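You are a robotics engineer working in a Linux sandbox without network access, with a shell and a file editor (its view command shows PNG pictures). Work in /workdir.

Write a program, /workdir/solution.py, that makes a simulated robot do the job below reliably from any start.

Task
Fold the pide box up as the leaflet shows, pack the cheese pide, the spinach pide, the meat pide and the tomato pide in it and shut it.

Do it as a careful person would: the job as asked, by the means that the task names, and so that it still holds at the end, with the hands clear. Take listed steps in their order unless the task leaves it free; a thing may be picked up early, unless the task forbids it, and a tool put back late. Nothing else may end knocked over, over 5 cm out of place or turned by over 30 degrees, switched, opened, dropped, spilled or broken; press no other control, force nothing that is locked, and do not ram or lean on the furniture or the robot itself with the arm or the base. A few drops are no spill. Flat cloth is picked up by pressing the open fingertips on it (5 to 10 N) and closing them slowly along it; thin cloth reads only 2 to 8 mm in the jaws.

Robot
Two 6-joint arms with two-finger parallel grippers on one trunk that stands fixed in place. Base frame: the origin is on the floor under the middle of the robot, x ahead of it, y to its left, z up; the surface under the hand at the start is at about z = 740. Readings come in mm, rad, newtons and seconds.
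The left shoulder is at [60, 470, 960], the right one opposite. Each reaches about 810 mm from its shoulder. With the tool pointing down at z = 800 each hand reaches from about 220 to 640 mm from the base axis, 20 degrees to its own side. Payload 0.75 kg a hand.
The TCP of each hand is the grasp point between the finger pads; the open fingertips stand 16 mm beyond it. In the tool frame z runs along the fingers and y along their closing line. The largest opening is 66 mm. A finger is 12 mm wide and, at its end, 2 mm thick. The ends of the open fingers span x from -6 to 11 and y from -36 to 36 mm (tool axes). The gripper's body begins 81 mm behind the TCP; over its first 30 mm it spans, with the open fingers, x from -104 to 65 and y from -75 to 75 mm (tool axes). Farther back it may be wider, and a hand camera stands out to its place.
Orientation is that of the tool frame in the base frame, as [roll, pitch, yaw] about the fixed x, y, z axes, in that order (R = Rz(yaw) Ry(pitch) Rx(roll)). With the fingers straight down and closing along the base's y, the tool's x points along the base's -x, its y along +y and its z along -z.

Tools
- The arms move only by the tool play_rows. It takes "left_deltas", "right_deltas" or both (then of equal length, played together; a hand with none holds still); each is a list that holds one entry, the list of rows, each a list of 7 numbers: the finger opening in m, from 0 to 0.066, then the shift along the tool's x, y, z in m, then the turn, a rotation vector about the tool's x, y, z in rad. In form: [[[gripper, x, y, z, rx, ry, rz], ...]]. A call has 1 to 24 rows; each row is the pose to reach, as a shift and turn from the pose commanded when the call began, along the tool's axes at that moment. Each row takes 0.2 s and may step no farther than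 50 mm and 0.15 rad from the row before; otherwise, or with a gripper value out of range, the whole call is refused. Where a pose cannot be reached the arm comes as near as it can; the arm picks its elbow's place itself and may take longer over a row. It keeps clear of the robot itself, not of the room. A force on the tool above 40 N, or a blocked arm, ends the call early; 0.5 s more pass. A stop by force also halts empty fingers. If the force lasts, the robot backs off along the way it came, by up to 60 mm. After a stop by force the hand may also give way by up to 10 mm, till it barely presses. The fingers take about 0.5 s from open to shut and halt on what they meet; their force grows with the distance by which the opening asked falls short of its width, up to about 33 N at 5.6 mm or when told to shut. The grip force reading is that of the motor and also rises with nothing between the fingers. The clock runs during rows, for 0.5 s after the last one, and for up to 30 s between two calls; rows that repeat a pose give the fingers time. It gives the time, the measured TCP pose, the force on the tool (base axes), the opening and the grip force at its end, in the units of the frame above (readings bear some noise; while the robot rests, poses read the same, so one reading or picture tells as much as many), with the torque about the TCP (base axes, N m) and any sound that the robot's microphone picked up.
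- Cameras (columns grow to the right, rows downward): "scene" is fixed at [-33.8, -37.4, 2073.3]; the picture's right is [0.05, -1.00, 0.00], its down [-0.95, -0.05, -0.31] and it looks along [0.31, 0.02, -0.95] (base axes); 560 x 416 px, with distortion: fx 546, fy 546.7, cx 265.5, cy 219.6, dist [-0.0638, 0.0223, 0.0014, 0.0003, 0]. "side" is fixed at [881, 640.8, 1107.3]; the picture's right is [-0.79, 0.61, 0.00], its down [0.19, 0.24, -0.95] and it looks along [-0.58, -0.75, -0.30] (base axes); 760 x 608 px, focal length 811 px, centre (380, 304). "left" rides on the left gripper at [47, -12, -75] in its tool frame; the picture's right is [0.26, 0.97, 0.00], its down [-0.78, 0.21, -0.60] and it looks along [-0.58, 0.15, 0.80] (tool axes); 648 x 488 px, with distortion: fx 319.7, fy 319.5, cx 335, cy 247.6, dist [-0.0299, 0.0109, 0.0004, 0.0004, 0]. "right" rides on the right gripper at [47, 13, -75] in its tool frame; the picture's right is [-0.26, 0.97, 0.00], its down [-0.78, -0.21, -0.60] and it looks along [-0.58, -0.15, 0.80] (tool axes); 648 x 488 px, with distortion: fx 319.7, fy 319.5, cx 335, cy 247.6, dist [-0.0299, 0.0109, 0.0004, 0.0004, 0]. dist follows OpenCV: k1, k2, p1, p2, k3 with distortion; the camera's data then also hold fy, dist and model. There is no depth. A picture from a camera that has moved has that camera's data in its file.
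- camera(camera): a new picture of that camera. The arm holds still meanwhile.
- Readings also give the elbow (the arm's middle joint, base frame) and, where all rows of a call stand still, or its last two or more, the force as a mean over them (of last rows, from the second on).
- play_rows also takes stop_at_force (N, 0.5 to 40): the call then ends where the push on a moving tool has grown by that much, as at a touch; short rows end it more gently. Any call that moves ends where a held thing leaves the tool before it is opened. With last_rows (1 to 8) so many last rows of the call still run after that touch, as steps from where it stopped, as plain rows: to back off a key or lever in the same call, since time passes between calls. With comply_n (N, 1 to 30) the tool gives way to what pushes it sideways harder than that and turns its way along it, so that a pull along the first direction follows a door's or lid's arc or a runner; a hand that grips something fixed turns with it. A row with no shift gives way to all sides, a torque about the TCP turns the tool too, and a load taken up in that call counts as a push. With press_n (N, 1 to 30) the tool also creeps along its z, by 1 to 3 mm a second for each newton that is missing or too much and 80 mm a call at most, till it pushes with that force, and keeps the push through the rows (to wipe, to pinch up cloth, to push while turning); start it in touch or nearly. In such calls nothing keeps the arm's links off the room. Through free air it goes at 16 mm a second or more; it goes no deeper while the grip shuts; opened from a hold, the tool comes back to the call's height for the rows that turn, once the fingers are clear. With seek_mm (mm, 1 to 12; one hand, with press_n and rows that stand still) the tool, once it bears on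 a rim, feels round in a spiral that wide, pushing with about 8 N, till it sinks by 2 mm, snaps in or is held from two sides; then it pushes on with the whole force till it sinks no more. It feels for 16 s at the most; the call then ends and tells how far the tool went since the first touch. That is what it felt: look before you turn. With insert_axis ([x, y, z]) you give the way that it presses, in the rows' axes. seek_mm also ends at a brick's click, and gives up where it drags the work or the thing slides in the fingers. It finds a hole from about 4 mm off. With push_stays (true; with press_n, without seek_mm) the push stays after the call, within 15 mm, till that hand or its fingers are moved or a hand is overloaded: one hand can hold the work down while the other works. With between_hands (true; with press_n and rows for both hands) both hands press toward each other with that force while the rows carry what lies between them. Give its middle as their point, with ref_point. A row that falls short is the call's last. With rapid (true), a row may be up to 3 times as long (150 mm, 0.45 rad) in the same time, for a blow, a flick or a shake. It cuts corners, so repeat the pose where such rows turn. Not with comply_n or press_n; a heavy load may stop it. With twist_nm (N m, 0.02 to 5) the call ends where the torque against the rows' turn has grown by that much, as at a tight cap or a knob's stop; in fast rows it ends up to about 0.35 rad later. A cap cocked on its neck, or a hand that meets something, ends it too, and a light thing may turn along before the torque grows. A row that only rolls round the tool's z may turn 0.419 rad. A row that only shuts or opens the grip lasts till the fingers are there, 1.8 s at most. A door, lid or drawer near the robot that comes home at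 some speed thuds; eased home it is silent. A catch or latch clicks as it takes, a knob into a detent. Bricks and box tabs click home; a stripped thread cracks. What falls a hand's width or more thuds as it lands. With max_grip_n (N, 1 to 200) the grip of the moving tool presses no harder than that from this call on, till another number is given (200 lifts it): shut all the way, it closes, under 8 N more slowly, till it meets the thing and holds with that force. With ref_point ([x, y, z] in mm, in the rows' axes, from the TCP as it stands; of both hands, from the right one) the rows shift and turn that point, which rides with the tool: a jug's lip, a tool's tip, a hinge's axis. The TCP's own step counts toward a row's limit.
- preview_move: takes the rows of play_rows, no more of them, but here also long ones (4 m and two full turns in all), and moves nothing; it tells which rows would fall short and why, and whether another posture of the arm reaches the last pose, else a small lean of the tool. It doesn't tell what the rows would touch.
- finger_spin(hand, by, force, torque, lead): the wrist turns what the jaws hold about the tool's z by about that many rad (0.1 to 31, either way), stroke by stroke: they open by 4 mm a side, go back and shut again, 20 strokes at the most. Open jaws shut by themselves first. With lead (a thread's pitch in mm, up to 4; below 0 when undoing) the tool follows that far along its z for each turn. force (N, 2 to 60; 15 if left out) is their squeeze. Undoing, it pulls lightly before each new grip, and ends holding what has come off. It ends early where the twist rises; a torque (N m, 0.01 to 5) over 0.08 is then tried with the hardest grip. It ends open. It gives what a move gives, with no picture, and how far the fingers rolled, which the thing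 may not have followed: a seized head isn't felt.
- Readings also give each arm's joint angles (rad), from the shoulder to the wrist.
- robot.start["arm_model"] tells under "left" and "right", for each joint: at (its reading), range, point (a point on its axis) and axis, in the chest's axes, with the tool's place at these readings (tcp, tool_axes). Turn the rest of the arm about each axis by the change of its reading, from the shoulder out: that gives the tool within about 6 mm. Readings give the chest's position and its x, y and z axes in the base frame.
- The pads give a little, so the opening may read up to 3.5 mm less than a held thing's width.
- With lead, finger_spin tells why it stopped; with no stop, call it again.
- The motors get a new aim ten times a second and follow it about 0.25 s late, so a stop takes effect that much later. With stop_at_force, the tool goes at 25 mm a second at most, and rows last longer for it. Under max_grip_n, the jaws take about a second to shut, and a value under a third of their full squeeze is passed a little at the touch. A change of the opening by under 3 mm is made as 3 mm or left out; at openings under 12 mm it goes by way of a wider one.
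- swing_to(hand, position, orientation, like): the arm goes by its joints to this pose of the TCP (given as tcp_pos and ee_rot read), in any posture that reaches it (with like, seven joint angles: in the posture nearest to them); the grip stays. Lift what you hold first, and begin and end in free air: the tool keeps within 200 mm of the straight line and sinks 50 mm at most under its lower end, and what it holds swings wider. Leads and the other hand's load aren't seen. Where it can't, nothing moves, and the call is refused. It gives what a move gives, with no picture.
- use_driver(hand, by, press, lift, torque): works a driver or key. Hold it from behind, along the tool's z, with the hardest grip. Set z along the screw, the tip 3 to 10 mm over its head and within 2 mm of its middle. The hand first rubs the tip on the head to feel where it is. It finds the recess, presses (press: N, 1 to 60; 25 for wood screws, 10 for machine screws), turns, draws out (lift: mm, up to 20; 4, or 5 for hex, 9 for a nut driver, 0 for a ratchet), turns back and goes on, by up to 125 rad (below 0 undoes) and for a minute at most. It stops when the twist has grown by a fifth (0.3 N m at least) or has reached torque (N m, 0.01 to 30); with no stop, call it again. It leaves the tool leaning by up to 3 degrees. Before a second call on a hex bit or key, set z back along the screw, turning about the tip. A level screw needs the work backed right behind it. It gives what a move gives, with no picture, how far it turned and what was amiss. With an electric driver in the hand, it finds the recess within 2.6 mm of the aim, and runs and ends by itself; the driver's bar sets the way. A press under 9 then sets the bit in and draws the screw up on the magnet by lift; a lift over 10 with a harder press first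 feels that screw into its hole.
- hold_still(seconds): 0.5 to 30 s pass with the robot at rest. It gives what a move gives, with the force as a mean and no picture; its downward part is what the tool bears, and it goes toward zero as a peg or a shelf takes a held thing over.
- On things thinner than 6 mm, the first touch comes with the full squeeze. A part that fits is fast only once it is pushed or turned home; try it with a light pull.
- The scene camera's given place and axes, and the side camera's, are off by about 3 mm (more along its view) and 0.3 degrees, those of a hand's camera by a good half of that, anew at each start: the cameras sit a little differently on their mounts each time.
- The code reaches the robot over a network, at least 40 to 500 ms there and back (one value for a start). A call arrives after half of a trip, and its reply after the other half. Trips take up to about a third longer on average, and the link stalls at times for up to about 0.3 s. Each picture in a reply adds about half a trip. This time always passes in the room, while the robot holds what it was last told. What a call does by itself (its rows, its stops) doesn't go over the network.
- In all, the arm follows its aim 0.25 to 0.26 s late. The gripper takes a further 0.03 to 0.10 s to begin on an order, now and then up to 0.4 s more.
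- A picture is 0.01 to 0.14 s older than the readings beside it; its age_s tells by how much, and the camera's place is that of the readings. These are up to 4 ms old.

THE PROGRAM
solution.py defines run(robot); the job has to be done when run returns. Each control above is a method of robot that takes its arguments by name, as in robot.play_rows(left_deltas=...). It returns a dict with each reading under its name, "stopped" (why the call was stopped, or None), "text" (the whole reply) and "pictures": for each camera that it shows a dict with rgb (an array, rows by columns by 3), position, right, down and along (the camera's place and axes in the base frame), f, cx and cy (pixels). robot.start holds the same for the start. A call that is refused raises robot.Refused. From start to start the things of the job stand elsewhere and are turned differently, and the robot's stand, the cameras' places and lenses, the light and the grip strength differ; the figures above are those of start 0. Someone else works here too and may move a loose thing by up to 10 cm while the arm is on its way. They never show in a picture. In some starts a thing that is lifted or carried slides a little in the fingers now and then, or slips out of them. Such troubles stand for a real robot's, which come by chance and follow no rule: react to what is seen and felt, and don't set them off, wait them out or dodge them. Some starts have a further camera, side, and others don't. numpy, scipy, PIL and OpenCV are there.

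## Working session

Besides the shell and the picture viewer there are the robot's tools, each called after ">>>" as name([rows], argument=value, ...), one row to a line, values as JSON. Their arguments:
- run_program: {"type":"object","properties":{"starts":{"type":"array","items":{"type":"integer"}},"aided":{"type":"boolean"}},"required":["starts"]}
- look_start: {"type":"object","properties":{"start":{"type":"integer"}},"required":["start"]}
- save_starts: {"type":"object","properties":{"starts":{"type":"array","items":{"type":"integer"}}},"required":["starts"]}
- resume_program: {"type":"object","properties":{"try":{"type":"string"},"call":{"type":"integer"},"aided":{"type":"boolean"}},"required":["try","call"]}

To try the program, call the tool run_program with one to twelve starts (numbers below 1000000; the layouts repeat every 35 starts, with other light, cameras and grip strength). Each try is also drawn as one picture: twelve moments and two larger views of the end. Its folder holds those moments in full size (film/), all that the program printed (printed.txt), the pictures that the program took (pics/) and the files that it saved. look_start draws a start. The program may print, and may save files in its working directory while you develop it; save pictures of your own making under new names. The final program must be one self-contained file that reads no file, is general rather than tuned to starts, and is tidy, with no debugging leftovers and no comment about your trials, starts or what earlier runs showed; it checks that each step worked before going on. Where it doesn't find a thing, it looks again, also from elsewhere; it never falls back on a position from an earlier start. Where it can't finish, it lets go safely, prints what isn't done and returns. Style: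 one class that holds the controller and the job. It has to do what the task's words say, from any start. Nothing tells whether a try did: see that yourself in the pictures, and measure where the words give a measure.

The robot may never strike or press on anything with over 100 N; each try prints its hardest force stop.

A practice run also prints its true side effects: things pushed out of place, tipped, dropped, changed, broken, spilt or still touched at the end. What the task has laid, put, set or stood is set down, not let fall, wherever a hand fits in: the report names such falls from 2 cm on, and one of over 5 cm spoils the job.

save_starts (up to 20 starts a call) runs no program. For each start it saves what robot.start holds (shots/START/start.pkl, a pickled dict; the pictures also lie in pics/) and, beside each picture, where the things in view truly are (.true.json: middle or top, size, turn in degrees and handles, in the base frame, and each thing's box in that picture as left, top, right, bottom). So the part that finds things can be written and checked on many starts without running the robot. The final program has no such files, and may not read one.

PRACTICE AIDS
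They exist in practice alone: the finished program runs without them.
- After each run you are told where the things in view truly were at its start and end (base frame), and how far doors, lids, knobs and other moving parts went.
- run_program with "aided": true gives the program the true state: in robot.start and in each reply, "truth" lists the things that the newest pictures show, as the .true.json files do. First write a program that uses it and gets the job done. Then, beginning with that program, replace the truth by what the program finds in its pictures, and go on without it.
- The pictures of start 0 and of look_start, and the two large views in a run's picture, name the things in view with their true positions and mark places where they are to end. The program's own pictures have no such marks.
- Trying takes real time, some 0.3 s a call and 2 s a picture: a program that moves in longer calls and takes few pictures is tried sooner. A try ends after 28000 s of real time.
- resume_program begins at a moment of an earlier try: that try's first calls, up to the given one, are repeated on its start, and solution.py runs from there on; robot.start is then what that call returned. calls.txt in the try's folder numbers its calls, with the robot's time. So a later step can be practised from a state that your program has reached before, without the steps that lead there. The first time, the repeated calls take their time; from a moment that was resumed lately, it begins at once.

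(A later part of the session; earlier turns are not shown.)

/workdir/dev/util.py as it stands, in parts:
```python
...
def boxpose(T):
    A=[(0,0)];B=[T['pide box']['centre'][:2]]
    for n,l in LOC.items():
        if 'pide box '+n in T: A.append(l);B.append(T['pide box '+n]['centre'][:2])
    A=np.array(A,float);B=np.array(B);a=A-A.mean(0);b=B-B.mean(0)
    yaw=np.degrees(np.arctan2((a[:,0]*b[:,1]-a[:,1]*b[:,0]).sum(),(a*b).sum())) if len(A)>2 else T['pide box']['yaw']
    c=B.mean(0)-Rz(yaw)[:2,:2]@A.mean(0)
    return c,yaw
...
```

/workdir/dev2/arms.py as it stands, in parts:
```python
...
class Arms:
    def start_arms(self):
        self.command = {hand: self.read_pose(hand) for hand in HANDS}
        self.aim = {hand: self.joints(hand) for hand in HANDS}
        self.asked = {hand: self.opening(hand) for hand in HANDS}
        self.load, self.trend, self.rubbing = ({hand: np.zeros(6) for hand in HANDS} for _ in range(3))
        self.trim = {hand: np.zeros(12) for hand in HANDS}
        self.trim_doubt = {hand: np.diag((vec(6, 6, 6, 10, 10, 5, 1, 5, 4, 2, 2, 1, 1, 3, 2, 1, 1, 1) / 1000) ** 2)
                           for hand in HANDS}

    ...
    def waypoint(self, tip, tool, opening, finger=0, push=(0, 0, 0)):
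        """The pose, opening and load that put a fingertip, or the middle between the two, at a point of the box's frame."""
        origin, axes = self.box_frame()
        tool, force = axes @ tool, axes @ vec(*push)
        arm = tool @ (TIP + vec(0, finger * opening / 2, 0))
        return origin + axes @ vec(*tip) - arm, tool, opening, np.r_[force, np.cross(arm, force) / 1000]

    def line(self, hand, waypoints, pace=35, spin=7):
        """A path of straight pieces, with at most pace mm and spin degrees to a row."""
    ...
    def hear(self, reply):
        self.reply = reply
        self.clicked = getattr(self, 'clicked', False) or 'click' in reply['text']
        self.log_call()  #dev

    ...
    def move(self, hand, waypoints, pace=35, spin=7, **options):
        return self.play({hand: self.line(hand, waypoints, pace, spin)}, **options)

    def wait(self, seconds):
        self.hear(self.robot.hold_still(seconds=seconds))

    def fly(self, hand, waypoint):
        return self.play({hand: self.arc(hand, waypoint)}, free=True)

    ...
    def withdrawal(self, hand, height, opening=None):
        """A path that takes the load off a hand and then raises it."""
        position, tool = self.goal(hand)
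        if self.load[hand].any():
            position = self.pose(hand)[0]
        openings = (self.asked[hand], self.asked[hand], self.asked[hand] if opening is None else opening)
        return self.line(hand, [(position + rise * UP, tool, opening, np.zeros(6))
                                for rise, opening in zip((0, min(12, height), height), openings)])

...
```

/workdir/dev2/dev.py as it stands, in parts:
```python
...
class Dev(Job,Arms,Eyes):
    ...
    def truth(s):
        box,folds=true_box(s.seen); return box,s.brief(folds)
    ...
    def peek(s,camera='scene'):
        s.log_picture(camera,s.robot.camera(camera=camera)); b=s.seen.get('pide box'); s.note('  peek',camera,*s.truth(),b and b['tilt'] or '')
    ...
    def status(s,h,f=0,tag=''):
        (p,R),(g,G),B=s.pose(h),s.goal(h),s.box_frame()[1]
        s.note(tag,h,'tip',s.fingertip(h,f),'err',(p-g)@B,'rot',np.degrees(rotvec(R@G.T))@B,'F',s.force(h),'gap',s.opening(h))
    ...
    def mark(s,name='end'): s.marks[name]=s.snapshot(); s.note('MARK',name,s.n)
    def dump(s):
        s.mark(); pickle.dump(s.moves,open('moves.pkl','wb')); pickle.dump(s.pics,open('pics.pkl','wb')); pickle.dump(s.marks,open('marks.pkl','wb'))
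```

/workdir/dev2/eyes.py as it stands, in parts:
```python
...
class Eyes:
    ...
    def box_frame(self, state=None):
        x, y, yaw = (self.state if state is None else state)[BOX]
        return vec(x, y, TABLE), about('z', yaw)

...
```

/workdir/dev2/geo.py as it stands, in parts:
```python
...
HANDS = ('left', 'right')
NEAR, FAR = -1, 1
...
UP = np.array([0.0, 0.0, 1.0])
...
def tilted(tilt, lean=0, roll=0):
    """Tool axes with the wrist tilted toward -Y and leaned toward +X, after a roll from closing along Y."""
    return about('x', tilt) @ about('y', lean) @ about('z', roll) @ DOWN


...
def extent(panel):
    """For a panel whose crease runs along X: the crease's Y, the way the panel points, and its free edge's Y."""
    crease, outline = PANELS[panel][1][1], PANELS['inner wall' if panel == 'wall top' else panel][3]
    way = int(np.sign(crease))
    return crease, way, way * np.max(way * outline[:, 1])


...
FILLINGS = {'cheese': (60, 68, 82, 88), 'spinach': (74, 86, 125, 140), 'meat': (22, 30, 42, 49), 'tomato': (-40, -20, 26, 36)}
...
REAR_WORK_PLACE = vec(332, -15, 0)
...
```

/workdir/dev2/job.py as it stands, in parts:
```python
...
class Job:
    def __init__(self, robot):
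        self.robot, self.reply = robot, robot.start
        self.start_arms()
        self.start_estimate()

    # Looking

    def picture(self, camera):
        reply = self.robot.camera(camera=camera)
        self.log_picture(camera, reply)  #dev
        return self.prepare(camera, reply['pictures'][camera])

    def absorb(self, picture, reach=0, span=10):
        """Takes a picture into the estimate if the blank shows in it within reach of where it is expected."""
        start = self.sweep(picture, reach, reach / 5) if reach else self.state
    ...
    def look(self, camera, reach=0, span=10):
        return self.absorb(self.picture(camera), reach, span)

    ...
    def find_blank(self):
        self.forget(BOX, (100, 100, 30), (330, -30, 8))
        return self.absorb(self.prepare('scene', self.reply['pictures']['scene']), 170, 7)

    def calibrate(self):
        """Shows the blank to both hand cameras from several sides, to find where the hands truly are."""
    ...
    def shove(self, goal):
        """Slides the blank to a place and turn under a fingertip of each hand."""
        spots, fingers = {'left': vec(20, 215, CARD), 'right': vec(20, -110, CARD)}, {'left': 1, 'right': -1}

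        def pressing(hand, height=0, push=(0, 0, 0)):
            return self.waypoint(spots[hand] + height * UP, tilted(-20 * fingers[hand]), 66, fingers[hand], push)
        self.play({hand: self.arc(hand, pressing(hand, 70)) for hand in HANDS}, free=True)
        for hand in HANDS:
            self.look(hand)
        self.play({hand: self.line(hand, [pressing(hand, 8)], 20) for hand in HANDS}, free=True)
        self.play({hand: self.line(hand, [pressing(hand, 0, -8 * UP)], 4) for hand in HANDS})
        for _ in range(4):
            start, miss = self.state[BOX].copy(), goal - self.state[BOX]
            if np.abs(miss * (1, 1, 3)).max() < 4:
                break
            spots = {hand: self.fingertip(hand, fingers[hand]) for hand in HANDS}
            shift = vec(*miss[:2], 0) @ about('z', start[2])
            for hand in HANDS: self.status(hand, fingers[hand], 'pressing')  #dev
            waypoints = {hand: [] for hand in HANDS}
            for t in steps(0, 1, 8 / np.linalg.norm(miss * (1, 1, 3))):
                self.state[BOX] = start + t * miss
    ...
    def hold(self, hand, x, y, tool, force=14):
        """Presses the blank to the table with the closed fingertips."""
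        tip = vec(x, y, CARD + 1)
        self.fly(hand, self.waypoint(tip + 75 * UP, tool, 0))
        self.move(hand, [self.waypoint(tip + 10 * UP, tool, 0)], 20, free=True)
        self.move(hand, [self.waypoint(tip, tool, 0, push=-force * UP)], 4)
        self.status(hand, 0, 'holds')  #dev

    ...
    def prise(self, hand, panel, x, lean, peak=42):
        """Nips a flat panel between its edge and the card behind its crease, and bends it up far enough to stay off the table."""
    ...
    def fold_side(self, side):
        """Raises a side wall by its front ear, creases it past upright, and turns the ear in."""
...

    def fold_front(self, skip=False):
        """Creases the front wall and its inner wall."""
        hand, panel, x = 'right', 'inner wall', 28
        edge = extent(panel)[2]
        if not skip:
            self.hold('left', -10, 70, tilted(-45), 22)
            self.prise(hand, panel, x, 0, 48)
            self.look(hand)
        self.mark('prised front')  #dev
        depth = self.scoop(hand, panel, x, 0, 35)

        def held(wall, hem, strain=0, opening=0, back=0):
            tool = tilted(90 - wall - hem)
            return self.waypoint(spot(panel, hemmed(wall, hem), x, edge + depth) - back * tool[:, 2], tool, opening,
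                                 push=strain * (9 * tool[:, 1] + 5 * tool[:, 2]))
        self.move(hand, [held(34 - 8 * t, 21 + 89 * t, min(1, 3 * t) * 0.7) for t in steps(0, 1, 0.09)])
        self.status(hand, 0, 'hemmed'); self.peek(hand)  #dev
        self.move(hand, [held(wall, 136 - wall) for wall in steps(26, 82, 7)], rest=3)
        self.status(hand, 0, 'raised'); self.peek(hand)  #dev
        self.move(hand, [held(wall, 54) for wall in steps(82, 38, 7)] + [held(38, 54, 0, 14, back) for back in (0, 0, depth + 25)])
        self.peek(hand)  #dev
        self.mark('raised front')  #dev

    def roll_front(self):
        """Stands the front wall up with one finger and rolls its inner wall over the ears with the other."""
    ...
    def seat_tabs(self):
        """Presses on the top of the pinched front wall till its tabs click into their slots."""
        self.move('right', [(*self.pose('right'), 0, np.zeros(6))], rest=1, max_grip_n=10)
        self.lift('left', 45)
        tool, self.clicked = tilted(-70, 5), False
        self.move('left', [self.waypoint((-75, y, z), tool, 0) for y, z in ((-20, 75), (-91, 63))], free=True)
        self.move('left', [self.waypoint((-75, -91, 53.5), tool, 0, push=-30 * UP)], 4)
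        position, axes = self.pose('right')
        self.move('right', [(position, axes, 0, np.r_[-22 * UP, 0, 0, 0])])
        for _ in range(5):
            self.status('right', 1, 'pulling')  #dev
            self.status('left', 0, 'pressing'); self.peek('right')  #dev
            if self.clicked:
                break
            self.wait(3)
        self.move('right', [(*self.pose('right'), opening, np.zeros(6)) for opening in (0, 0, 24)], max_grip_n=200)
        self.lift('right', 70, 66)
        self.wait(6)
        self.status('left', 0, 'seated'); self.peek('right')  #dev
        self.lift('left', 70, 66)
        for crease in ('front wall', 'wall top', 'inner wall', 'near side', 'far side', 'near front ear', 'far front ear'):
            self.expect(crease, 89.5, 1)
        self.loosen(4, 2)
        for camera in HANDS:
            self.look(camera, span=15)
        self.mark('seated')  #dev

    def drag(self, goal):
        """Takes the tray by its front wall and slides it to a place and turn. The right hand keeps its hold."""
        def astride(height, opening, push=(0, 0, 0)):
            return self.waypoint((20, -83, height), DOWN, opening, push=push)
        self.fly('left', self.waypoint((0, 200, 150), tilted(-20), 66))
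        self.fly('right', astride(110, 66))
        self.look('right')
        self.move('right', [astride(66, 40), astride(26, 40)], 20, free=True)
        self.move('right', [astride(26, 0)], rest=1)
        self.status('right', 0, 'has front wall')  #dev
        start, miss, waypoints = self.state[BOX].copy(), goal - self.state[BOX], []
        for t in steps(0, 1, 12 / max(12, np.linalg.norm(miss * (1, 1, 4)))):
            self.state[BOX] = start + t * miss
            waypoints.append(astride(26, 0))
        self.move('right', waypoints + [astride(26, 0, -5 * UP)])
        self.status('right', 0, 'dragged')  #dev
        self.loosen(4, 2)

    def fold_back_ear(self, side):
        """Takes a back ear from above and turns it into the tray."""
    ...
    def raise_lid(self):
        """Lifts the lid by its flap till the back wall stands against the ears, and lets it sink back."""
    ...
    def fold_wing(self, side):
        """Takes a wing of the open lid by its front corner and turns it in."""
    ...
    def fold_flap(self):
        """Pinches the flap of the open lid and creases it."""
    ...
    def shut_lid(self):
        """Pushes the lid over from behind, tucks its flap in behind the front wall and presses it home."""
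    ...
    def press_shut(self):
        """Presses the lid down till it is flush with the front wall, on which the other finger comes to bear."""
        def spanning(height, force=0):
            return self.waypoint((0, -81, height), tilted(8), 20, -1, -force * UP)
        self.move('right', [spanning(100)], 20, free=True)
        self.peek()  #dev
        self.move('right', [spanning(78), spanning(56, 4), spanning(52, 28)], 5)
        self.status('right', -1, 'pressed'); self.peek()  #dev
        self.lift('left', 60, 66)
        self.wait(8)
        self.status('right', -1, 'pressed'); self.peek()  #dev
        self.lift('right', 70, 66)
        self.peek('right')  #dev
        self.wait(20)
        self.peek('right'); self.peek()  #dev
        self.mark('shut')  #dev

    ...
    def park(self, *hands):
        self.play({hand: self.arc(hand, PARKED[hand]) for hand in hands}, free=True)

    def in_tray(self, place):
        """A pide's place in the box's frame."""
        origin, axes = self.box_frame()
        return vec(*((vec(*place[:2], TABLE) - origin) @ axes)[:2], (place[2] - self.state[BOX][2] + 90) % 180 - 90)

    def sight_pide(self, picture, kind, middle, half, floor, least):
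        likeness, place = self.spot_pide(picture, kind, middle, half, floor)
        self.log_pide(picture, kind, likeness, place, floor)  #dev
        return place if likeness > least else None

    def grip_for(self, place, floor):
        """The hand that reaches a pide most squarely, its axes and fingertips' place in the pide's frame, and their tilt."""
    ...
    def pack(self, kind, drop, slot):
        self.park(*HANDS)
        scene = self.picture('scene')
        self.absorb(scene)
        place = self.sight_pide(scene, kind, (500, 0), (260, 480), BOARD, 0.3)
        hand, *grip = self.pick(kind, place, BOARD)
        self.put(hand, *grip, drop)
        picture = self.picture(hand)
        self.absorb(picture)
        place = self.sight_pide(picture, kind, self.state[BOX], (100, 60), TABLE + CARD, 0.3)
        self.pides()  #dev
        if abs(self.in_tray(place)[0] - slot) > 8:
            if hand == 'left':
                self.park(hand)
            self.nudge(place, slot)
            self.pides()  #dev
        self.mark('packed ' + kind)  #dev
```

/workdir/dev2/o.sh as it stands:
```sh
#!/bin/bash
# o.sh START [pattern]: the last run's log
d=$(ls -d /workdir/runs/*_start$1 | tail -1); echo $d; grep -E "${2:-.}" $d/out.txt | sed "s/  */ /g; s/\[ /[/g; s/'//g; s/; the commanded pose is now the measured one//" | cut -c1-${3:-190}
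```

```bash
cd /workdir/dev2; ./o.sh 25 . 200
```

```text
/workdir/runs/058_start25
[384 703s] peek scene [335.1 -17.6 2. ] FW90 WT79 IW100 BW90 LID78 FLAP96 nbe90 fbe90 fw87 
[385 707s] pressed right tip [-0.6 -82.5 48.2] err [-0.6 -1.6 -3.9] rot [-0.2 0. -0. ] F [1.1 2.4 23.6] gap 19.6
[386 707s] peek scene [335.1 -18.1 2. ] FW90 WT86 IW94 BW89 LID91 FLAP88 nbe90 fbe90 fw88 
[388 718s] pressed right tip [-0.8 -82.6 48.1] err [-0.7 -1.8 -3.9] rot [-0.1 0.2 -0.1] F [1.9 2.7 24.4] gap 19.6
[389 718s] peek scene [335.1 -18.1 2. ] FW90 WT88 IW93 BW89 LID91 FLAP88 nbe90 fbe90 fw88 
[391 720s] peek right [335.3 -30.4 1.6] FW89 WT87 IW92 BW88 LID91 FLAP89 nbe90 fbe90 fw88 
[393 742s] peek right [335.3 -30.4 1.6] FW89 WT87 IW92 BW88 LID91 FLAP89 nbe90 fbe90 fw88 
[394 742s] peek scene [335.3 -30.4 1.6] FW89 WT87 IW92 BW88 LID91 FLAP89 nbe90 fbe90 fw88 
[394 742s] MARK shut 394
[394 742s] MARK end 394
```

```bash
cd /workdir/dev2; python3 - <<'E'
s=open('job.py').read()
s=s.replace('''    def fold_front(self, skip=False):''','''    def fold_front(self):''').replace('''        if not skip:
            self.hold('left', -10, 70, tilted(-45), 22)
            self.prise(hand, panel, x, 0, 48)
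            self.look(hand)
''','''        self.hold('left', -10, 70, tilted(-45), 22)
        self.prise(hand, panel, x, 0, 48)
        self.look(hand)
''')
s=s.replace('''        hand, panel, x = 'right', 'inner wall', 28
        edge = extent(panel)[2]

        def raising''','''        hand, panel, x = 'right', 'inner wall', 36
        edge = extent(panel)[2]

        def raising''')
s=s.replace("        for _ in range(4):\n            self.status(hand, 1, 'squeezed')","        for _ in range(8):\n            self.status(hand, 1, 'squeezed')")
s=s.replace("(-75, y, z)","(-80, y, z)").replace("(-75, -91, 53.5), tool, 0, push=-30","(-80, -91, 53.5), tool, 0, push=-33")
s=s.replace('''        for _ in range(5):
            self.status('right', 1, 'pulling')''','''        for _ in range(7):
            self.status('right', 1, 'pulling')''')
s=s.replace('''        self.fly('left', self.waypoint((0, 200, 150), tilted(-20), 66))
        self.fly('right', astride''','''        self.move('left', [self.waypoint((-60, 30, 150), tilted(-45), 66)], free=True)
        self.fly('left', self.waypoint((0, 200, 150), tilted(-20), 66))
        self.fly('right', astride''')
s=s.replace('''    # Looking
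''','''    def work(self):
        self.find_blank()
        self.calibrate()
        self.mark('calibrated')  #dev
        for side in (FAR, NEAR):
            self.fold_side(side)
        self.fold_front()
        self.roll_front()
        self.seat_tabs()
        self.drag(REAR_WORK_PLACE)
        for side in (FAR, NEAR):
            self.fold_back_ear(side)
        self.raise_lid()
        for side in (FAR, NEAR):
            self.fold_wing(side)
        self.fold_flap()
        for kind, drop, slot in zip(FILLINGS, (30, -10, -5, -21), (76, -76, 33, -21)):
            self.pack(kind, drop, slot)
        self.park(*HANDS)
        self.shut_lid()

    # Looking
''')
s=s.replace('''        self.wait(20)
        self.peek('right'); self.peek()  #dev
''','''        self.park(*HANDS)
        self.peek()  #dev
''')
open('job.py','w').write(s)
s=open('arms.py').read()
s=s.replace('''        openings = (self.asked[hand], self.asked[hand], self.asked[hand] if opening is None else opening)
        return self.line(hand, [(position + rise * UP, tool, opening, np.zeros(6))
                                for rise, opening in zip((0, min(12, height), height), openings)])''','''        rises = [(rise, self.asked[hand]) for rise in (0, min(12, height), min(24, height))]
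        return self.line(hand, [(position + rise * UP, tool, opening, np.zeros(6))
                                for rise, opening in rises + [(height, self.asked[hand] if opening is None else opening)]])''')
s=s.replace("getattr(self, 'clicked', False)","self.clicked").replace("        self.trim = {hand","        self.clicked = False\n        self.trim = {hand")
open('arms.py','w').write(s)
E
cat > ../solution.py <<'E'
import sys; sys.path.insert(0,'/workdir/dev2')
from dev import *
def run(robot):
    a=Dev(robot)
    try: a.work()
    finally: a.dump()
E
cp ../solution.py whole.py
for s in 25 2 24 29; do echo == $s; python3 dry.py $s | grep -v MARK | sed 's/  */ /g' | cut -c1-130; done
```

```text
== 25
[89 205s] CHECK left hands 10 line [18, 280]
[90 207s] CHECK left hands 11 line [18, 281]
[91 209s] CHECK right hands 12 line [18, 283]
[99 211s] CHECK right hands 12 line [18, 290]
[100 213s] CHECK right hands 10 line [18, 291]
[102 215s] CHECK left hands 12 line [18, 294]
[103 218s] CHECK left hands 13 line [19, 306]
[116 252s] CHECK left stand 9 line [21, 331]
[154 343s] CHECK left stand 9 line [24, 400]
[170 384s] grip right 20.0 0.0 0.0 539.1342488574109
[186 423s] grip right 34.4 5.200000000000005 3.400000000000003 567.576410829605
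[202 461s] grip left 34.2 2.6000000000000023 1.7000000000000015 566.0124094739771
[219 502s] grip left 20.0 0.0 0.0 550.4234157345458
time 590.7000000000005 calls 255
== 2
[89 204s] CHECK left hands 10 line [18, 280]
[90 206s] CHECK left hands 11 line [18, 281]
[91 208s] CHECK right hands 12 line [18, 283]
[99 210s] CHECK right hands 12 line [18, 290]
[100 212s] CHECK right hands 10 line [18, 291]
[102 214s] CHECK left hands 12 line [18, 294]
[103 217s] CHECK left hands 13 line [19, 306]
[116 251s] CHECK left stand 9 line [21, 331]
[154 342s] CHECK left stand 9 line [24, 400]
[170 383s] grip left 34.6 7.800000000000001 5.1000000000000005 558.8937510792488
[187 426s] grip left 36.0 26.0 17.0 568.4577413001982
[204 468s] grip right 36.0 26.0 17.0 563.9756471780206
[220 505s] grip right 34.2 2.6000000000000023 1.7000000000000015 566.9404983189339
time 590.3000000000005 calls 255
== 24
[4 14s] CHECK left stand 10 line [15, 185, 84]
[5 19s] CHECK left joints [-0.94, -0.06, 2.63, -0.17, 0.23, -1.3] line [15, 185, 87]
[5 19s] CHECK left stand 0 line [15, 185, 87]
[6 20s] CHECK left joints [-0.94, 0.17, 2.65, -2.08, 0.04, 0.62] line [15, 185, 88]
[6 20s] CHECK left stand 0 line [15, 185, 88]
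[7 22s] CHECK left joints [-0.93, 0.2, 2.62, -2.16, 0.06, 0.72] line [15, 185, 102]
[7 22s] CHECK left stand 0 line [15, 185, 102]
[7 22s] CHECK left hands 10 line [15, 185, 102]
[7 22s] CHECK right hands -7 line [15, 185, 102]
[89 209s] CHECK left hands 10 line [18, 280]
[90 211s] CHECK left hands 11 line [18, 281]
[91 214s] CHECK right hands 12 line [18, 283]
[99 215s] CHECK right hands 12 line [18, 290]
[100 217s] CHECK right hands 10 line [18, 291]
[102 219s] CHECK left hands 12 line [18, 294]
[103 222s] CHECK left hands 13 line [19, 306]
[116 256s] CHECK left stand 9 line [21, 331]
[154 348s] CHECK left stand 9 line [24, 400]
[170 389s] grip left 25.6 0.0 -5.0 567.6327029482825
[187 429s] grip right 31.200000000000003 0.0 -9.666666666666666 565.6858649201812
[194 442s] CHECK right reach 0.69 line [27, 598, 569]
[203 467s] grip right 20.0 0.0 -10.0 512.9411780010888
[219 504s] grip right 20.0 0.0 -10.0 455.7596292767972
time 590.2000000000006 calls 254
== 29
[89 206s] CHECK left hands 10 line [18, 280]
[90 208s] CHECK left hands 11 line [18, 281]
[91 210s] CHECK right hands 12 line [18, 283]
[99 212s] CHECK right hands 12 line [18, 290]
[100 214s] CHECK right hands 10 line [18, 291]
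[102 216s] CHECK left hands 12 line [18, 294]
[103 219s] CHECK left hands 13 line [19, 306]
[116 253s] CHECK left stand 9 line [21, 331]
[154 345s] CHECK left stand 9 line [24, 400]
[170 386s] grip left 20.0 0.0 0.0 544.3727201313213
[187 427s] grip left 34.8 10.400000000000004 6.8000000000000025 562.3952438285404
[204 469s] grip right 36.0 26.0 17.0 570.237786802571
[220 506s] grip right 34.6 7.800000000000001 5.1000000000000005 567.3958595239479
time 591.1000000000004 calls 255
```

```bash
cd /workdir/dev2; cat > t8.py <<'E'
import sys; sys.path[:0]=['/workdir/dev2','/workdir/dev']; import util; from geo import *
for S in range(35):
    t=util.truth(S); c,y=util.boxpose(t); b=t.get('pide board',{}).get('centre',[0,0])
    print(S,np.round(c),round(y),'| lidx',round(c[0]-215*np.sin(np.radians(y))),'frontx',round(c[0]+110*np.sin(np.radians(y))),'board',b[:2],t.get('pide board',{}).get('yaw'))
E
python3 t8.py
```

```text
0 [307. -75.] 21 | lidx 230 frontx 346 board [0, 0] None
1 [287.  98.] 13 | lidx 239 frontx 312 board [0, 0] None
2 [ 367. -123.] 7 | lidx 341 frontx 380 board [0, 0] None
3 [325.  60.] 1 | lidx 323 frontx 326 board [0, 0] None
4 [262. -35.] -2 | lidx 267 frontx 259 board [0, 0] None
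5 [292. -11.] -13 | lidx 339 frontx 268 board [0, 0] None
6 [ 383. -133.] 22 | lidx 301 frontx 425 board [0, 0] None
7 [297.  -1.] 11 | lidx 256 frontx 318 board [0, 0] None
8 [ 324. -119.] 16 | lidx 266 frontx 353 board [0, 0] None
9 [331. -30.] 15 | lidx 277 frontx 359 board [0, 0] None
10 [263. -67.] -14 | lidx 317 frontx 235 board [0, 0] None
11 [301. -54.] 16 | lidx 241 frontx 332 board [530.0, 4.0] -90.0
12 [311.  27.] 30 | lidx 203 frontx 367 board [0, 0] None
13 [ 278. -167.] -14 | lidx 332 frontx 251 board [0, 0] None
14 [364. -15.] 22 | lidx 283 frontx 405 board [0, 0] None
15 [ 290. -111.] -4 | lidx 305 frontx 282 board [528.0, -35.0] -89.0
16 [366.  52.] 32 | lidx 251 frontx 425 board [0, 0] None
17 [ 343. -158.] -12 | lidx 387 frontx 320 board [0, 0] None
18 [273.   7.] -14 | lidx 324 frontx 247 board [517.0, 2.0] -90.0
19 [299.  39.] 4 | lidx 285 frontx 306 board [0, 0] None
20 [374. -46.] 9 | lidx 341 frontx 391 board [583.0, -20.0] -91.0
21 [ 359. -170.] 3 | lidx 348 frontx 365 board [0, 0] None
22 [ 367. -108.] 9 | lidx 333 frontx 385 board [0, 0] None
23 [298. -56.] -13 | lidx 347 frontx 273 board [0, 0] None
24 [287.  69.] 30 | lidx 181 frontx 342 board [0, 0] None
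25 [354. -22.] 13 | lidx 304 frontx 379 board [0, 0] None
26 [335.  33.] 6 | lidx 314 frontx 346 board [0, 0] None
27 [317. -50.] 9 | lidx 282 frontx 335 board [0, 0] None
28 [342. -70.] 5 | lidx 324 frontx 351 board [0, 0] None
29 [402.  -2.] 18 | lidx 337 frontx 435 board [0, 0] None
30 [356. -85.] 2 | lidx 349 frontx 360 board [0, 0] None
31 [305. -13.] -15 | lidx 360 frontx 277 board [0, 0] None
32 [299. 101.] -6 | lidx 322 frontx 287 board [0, 0] None
33 [288. -69.] -5 | lidx 307 frontx 279 board [0, 0] None
34 [346. 113.] -13 | lidx 396 frontx 320 board [0, 0] None
```

```bash
cd /workdir/dev2; python3 - <<'E'
s=open('job.py').read()
s=s.replace('''        def pressing(hand, height=0, push=(0, 0, 0)):
            return self.waypoint(spots[hand] + height * UP, tilted(-20 * fingers[hand]), 66, fingers[hand], push)
''','''        origin, axes = self.box_frame()
        for point in spots.values():
            point += axes[0] * max(0, 280 - origin[0] - axes[0] @ point)
            point[0] = min(point[0], 85)

        def pressing(hand, height=0, push=(0, 0, 0)):
            tool = self.box_frame()[1].T @ tilted(-20 * fingers[hand])
            return self.waypoint(spots[hand] + height * UP, tool, 66, fingers[hand], push)
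''').replace("{'left': 1, 'right': -1}\n\n        origin","{'left': 1, 'right': -1}\n        origin")
open('job.py','w').write(s)
E
time (for s in $(seq 0 34); do python3 dry.py $s | grep CHECK | grep -vE "hands 1[0-4] line \[1[89]|stand 9 line \[2[14]" | sed "s/  */ /g; s/^/$s /" | cut -c1-130; done)
```

```text
1 [7 20s] CHECK left hands 13 line [15, 190, 107]
1 [7 20s] CHECK right hands -26 line [15, 190, 107]
1 [177 400s] CHECK left reach 0.62 line [27, 603, 574]
1 [194 441s] CHECK left reach 0.64 line [27, 603, 574]
4 [177 396s] CHECK left reach 0.69 line [27, 603, 574]
7 [177 397s] CHECK left reach 0.62 line [27, 603, 574]
7 [194 440s] CHECK left reach 0.62 line [27, 603, 574]
10 [194 438s] CHECK left reach 0.68 line [27, 603, 574]
10 [211 479s] CHECK right reach 0.71 line [27, 603, 574]
12 [7 20s] CHECK left hands 15 line [15, 190, 107]
12 [7 20s] CHECK right hands 4 line [15, 190, 107]
13 [177 398s] CHECK left reach 0.70 line [27, 603, 574]
18 [177 399s] CHECK left reach 0.62 line [27, 603, 574]
18 [194 441s] CHECK left reach 0.65 line [27, 603, 574]
21 [0 0s] CHECK left reach 0.73 line [12, 66]
24 [7 20s] CHECK left hands 9 line [15, 190, 107]
24 [7 20s] CHECK right hands -30 line [15, 190, 107]
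24 [194 440s] CHECK right reach 0.69 line [27, 603, 574]
32 [7 20s] CHECK left hands 14 line [15, 190, 107]
32 [7 20s] CHECK right hands -17 line [15, 190, 107]
33 [177 395s] CHECK left reach 0.69 line [27, 603, 574]
33 [194 435s] CHECK right reach 0.64 line [27, 603, 574]
34 [7 20s] CHECK left hands 14 line [15, 190, 107]
34 [7 20s] CHECK right hands -22 line [15, 190, 107]
real	5m59.851s
user	6m4.896s
sys	0m1.921s
```

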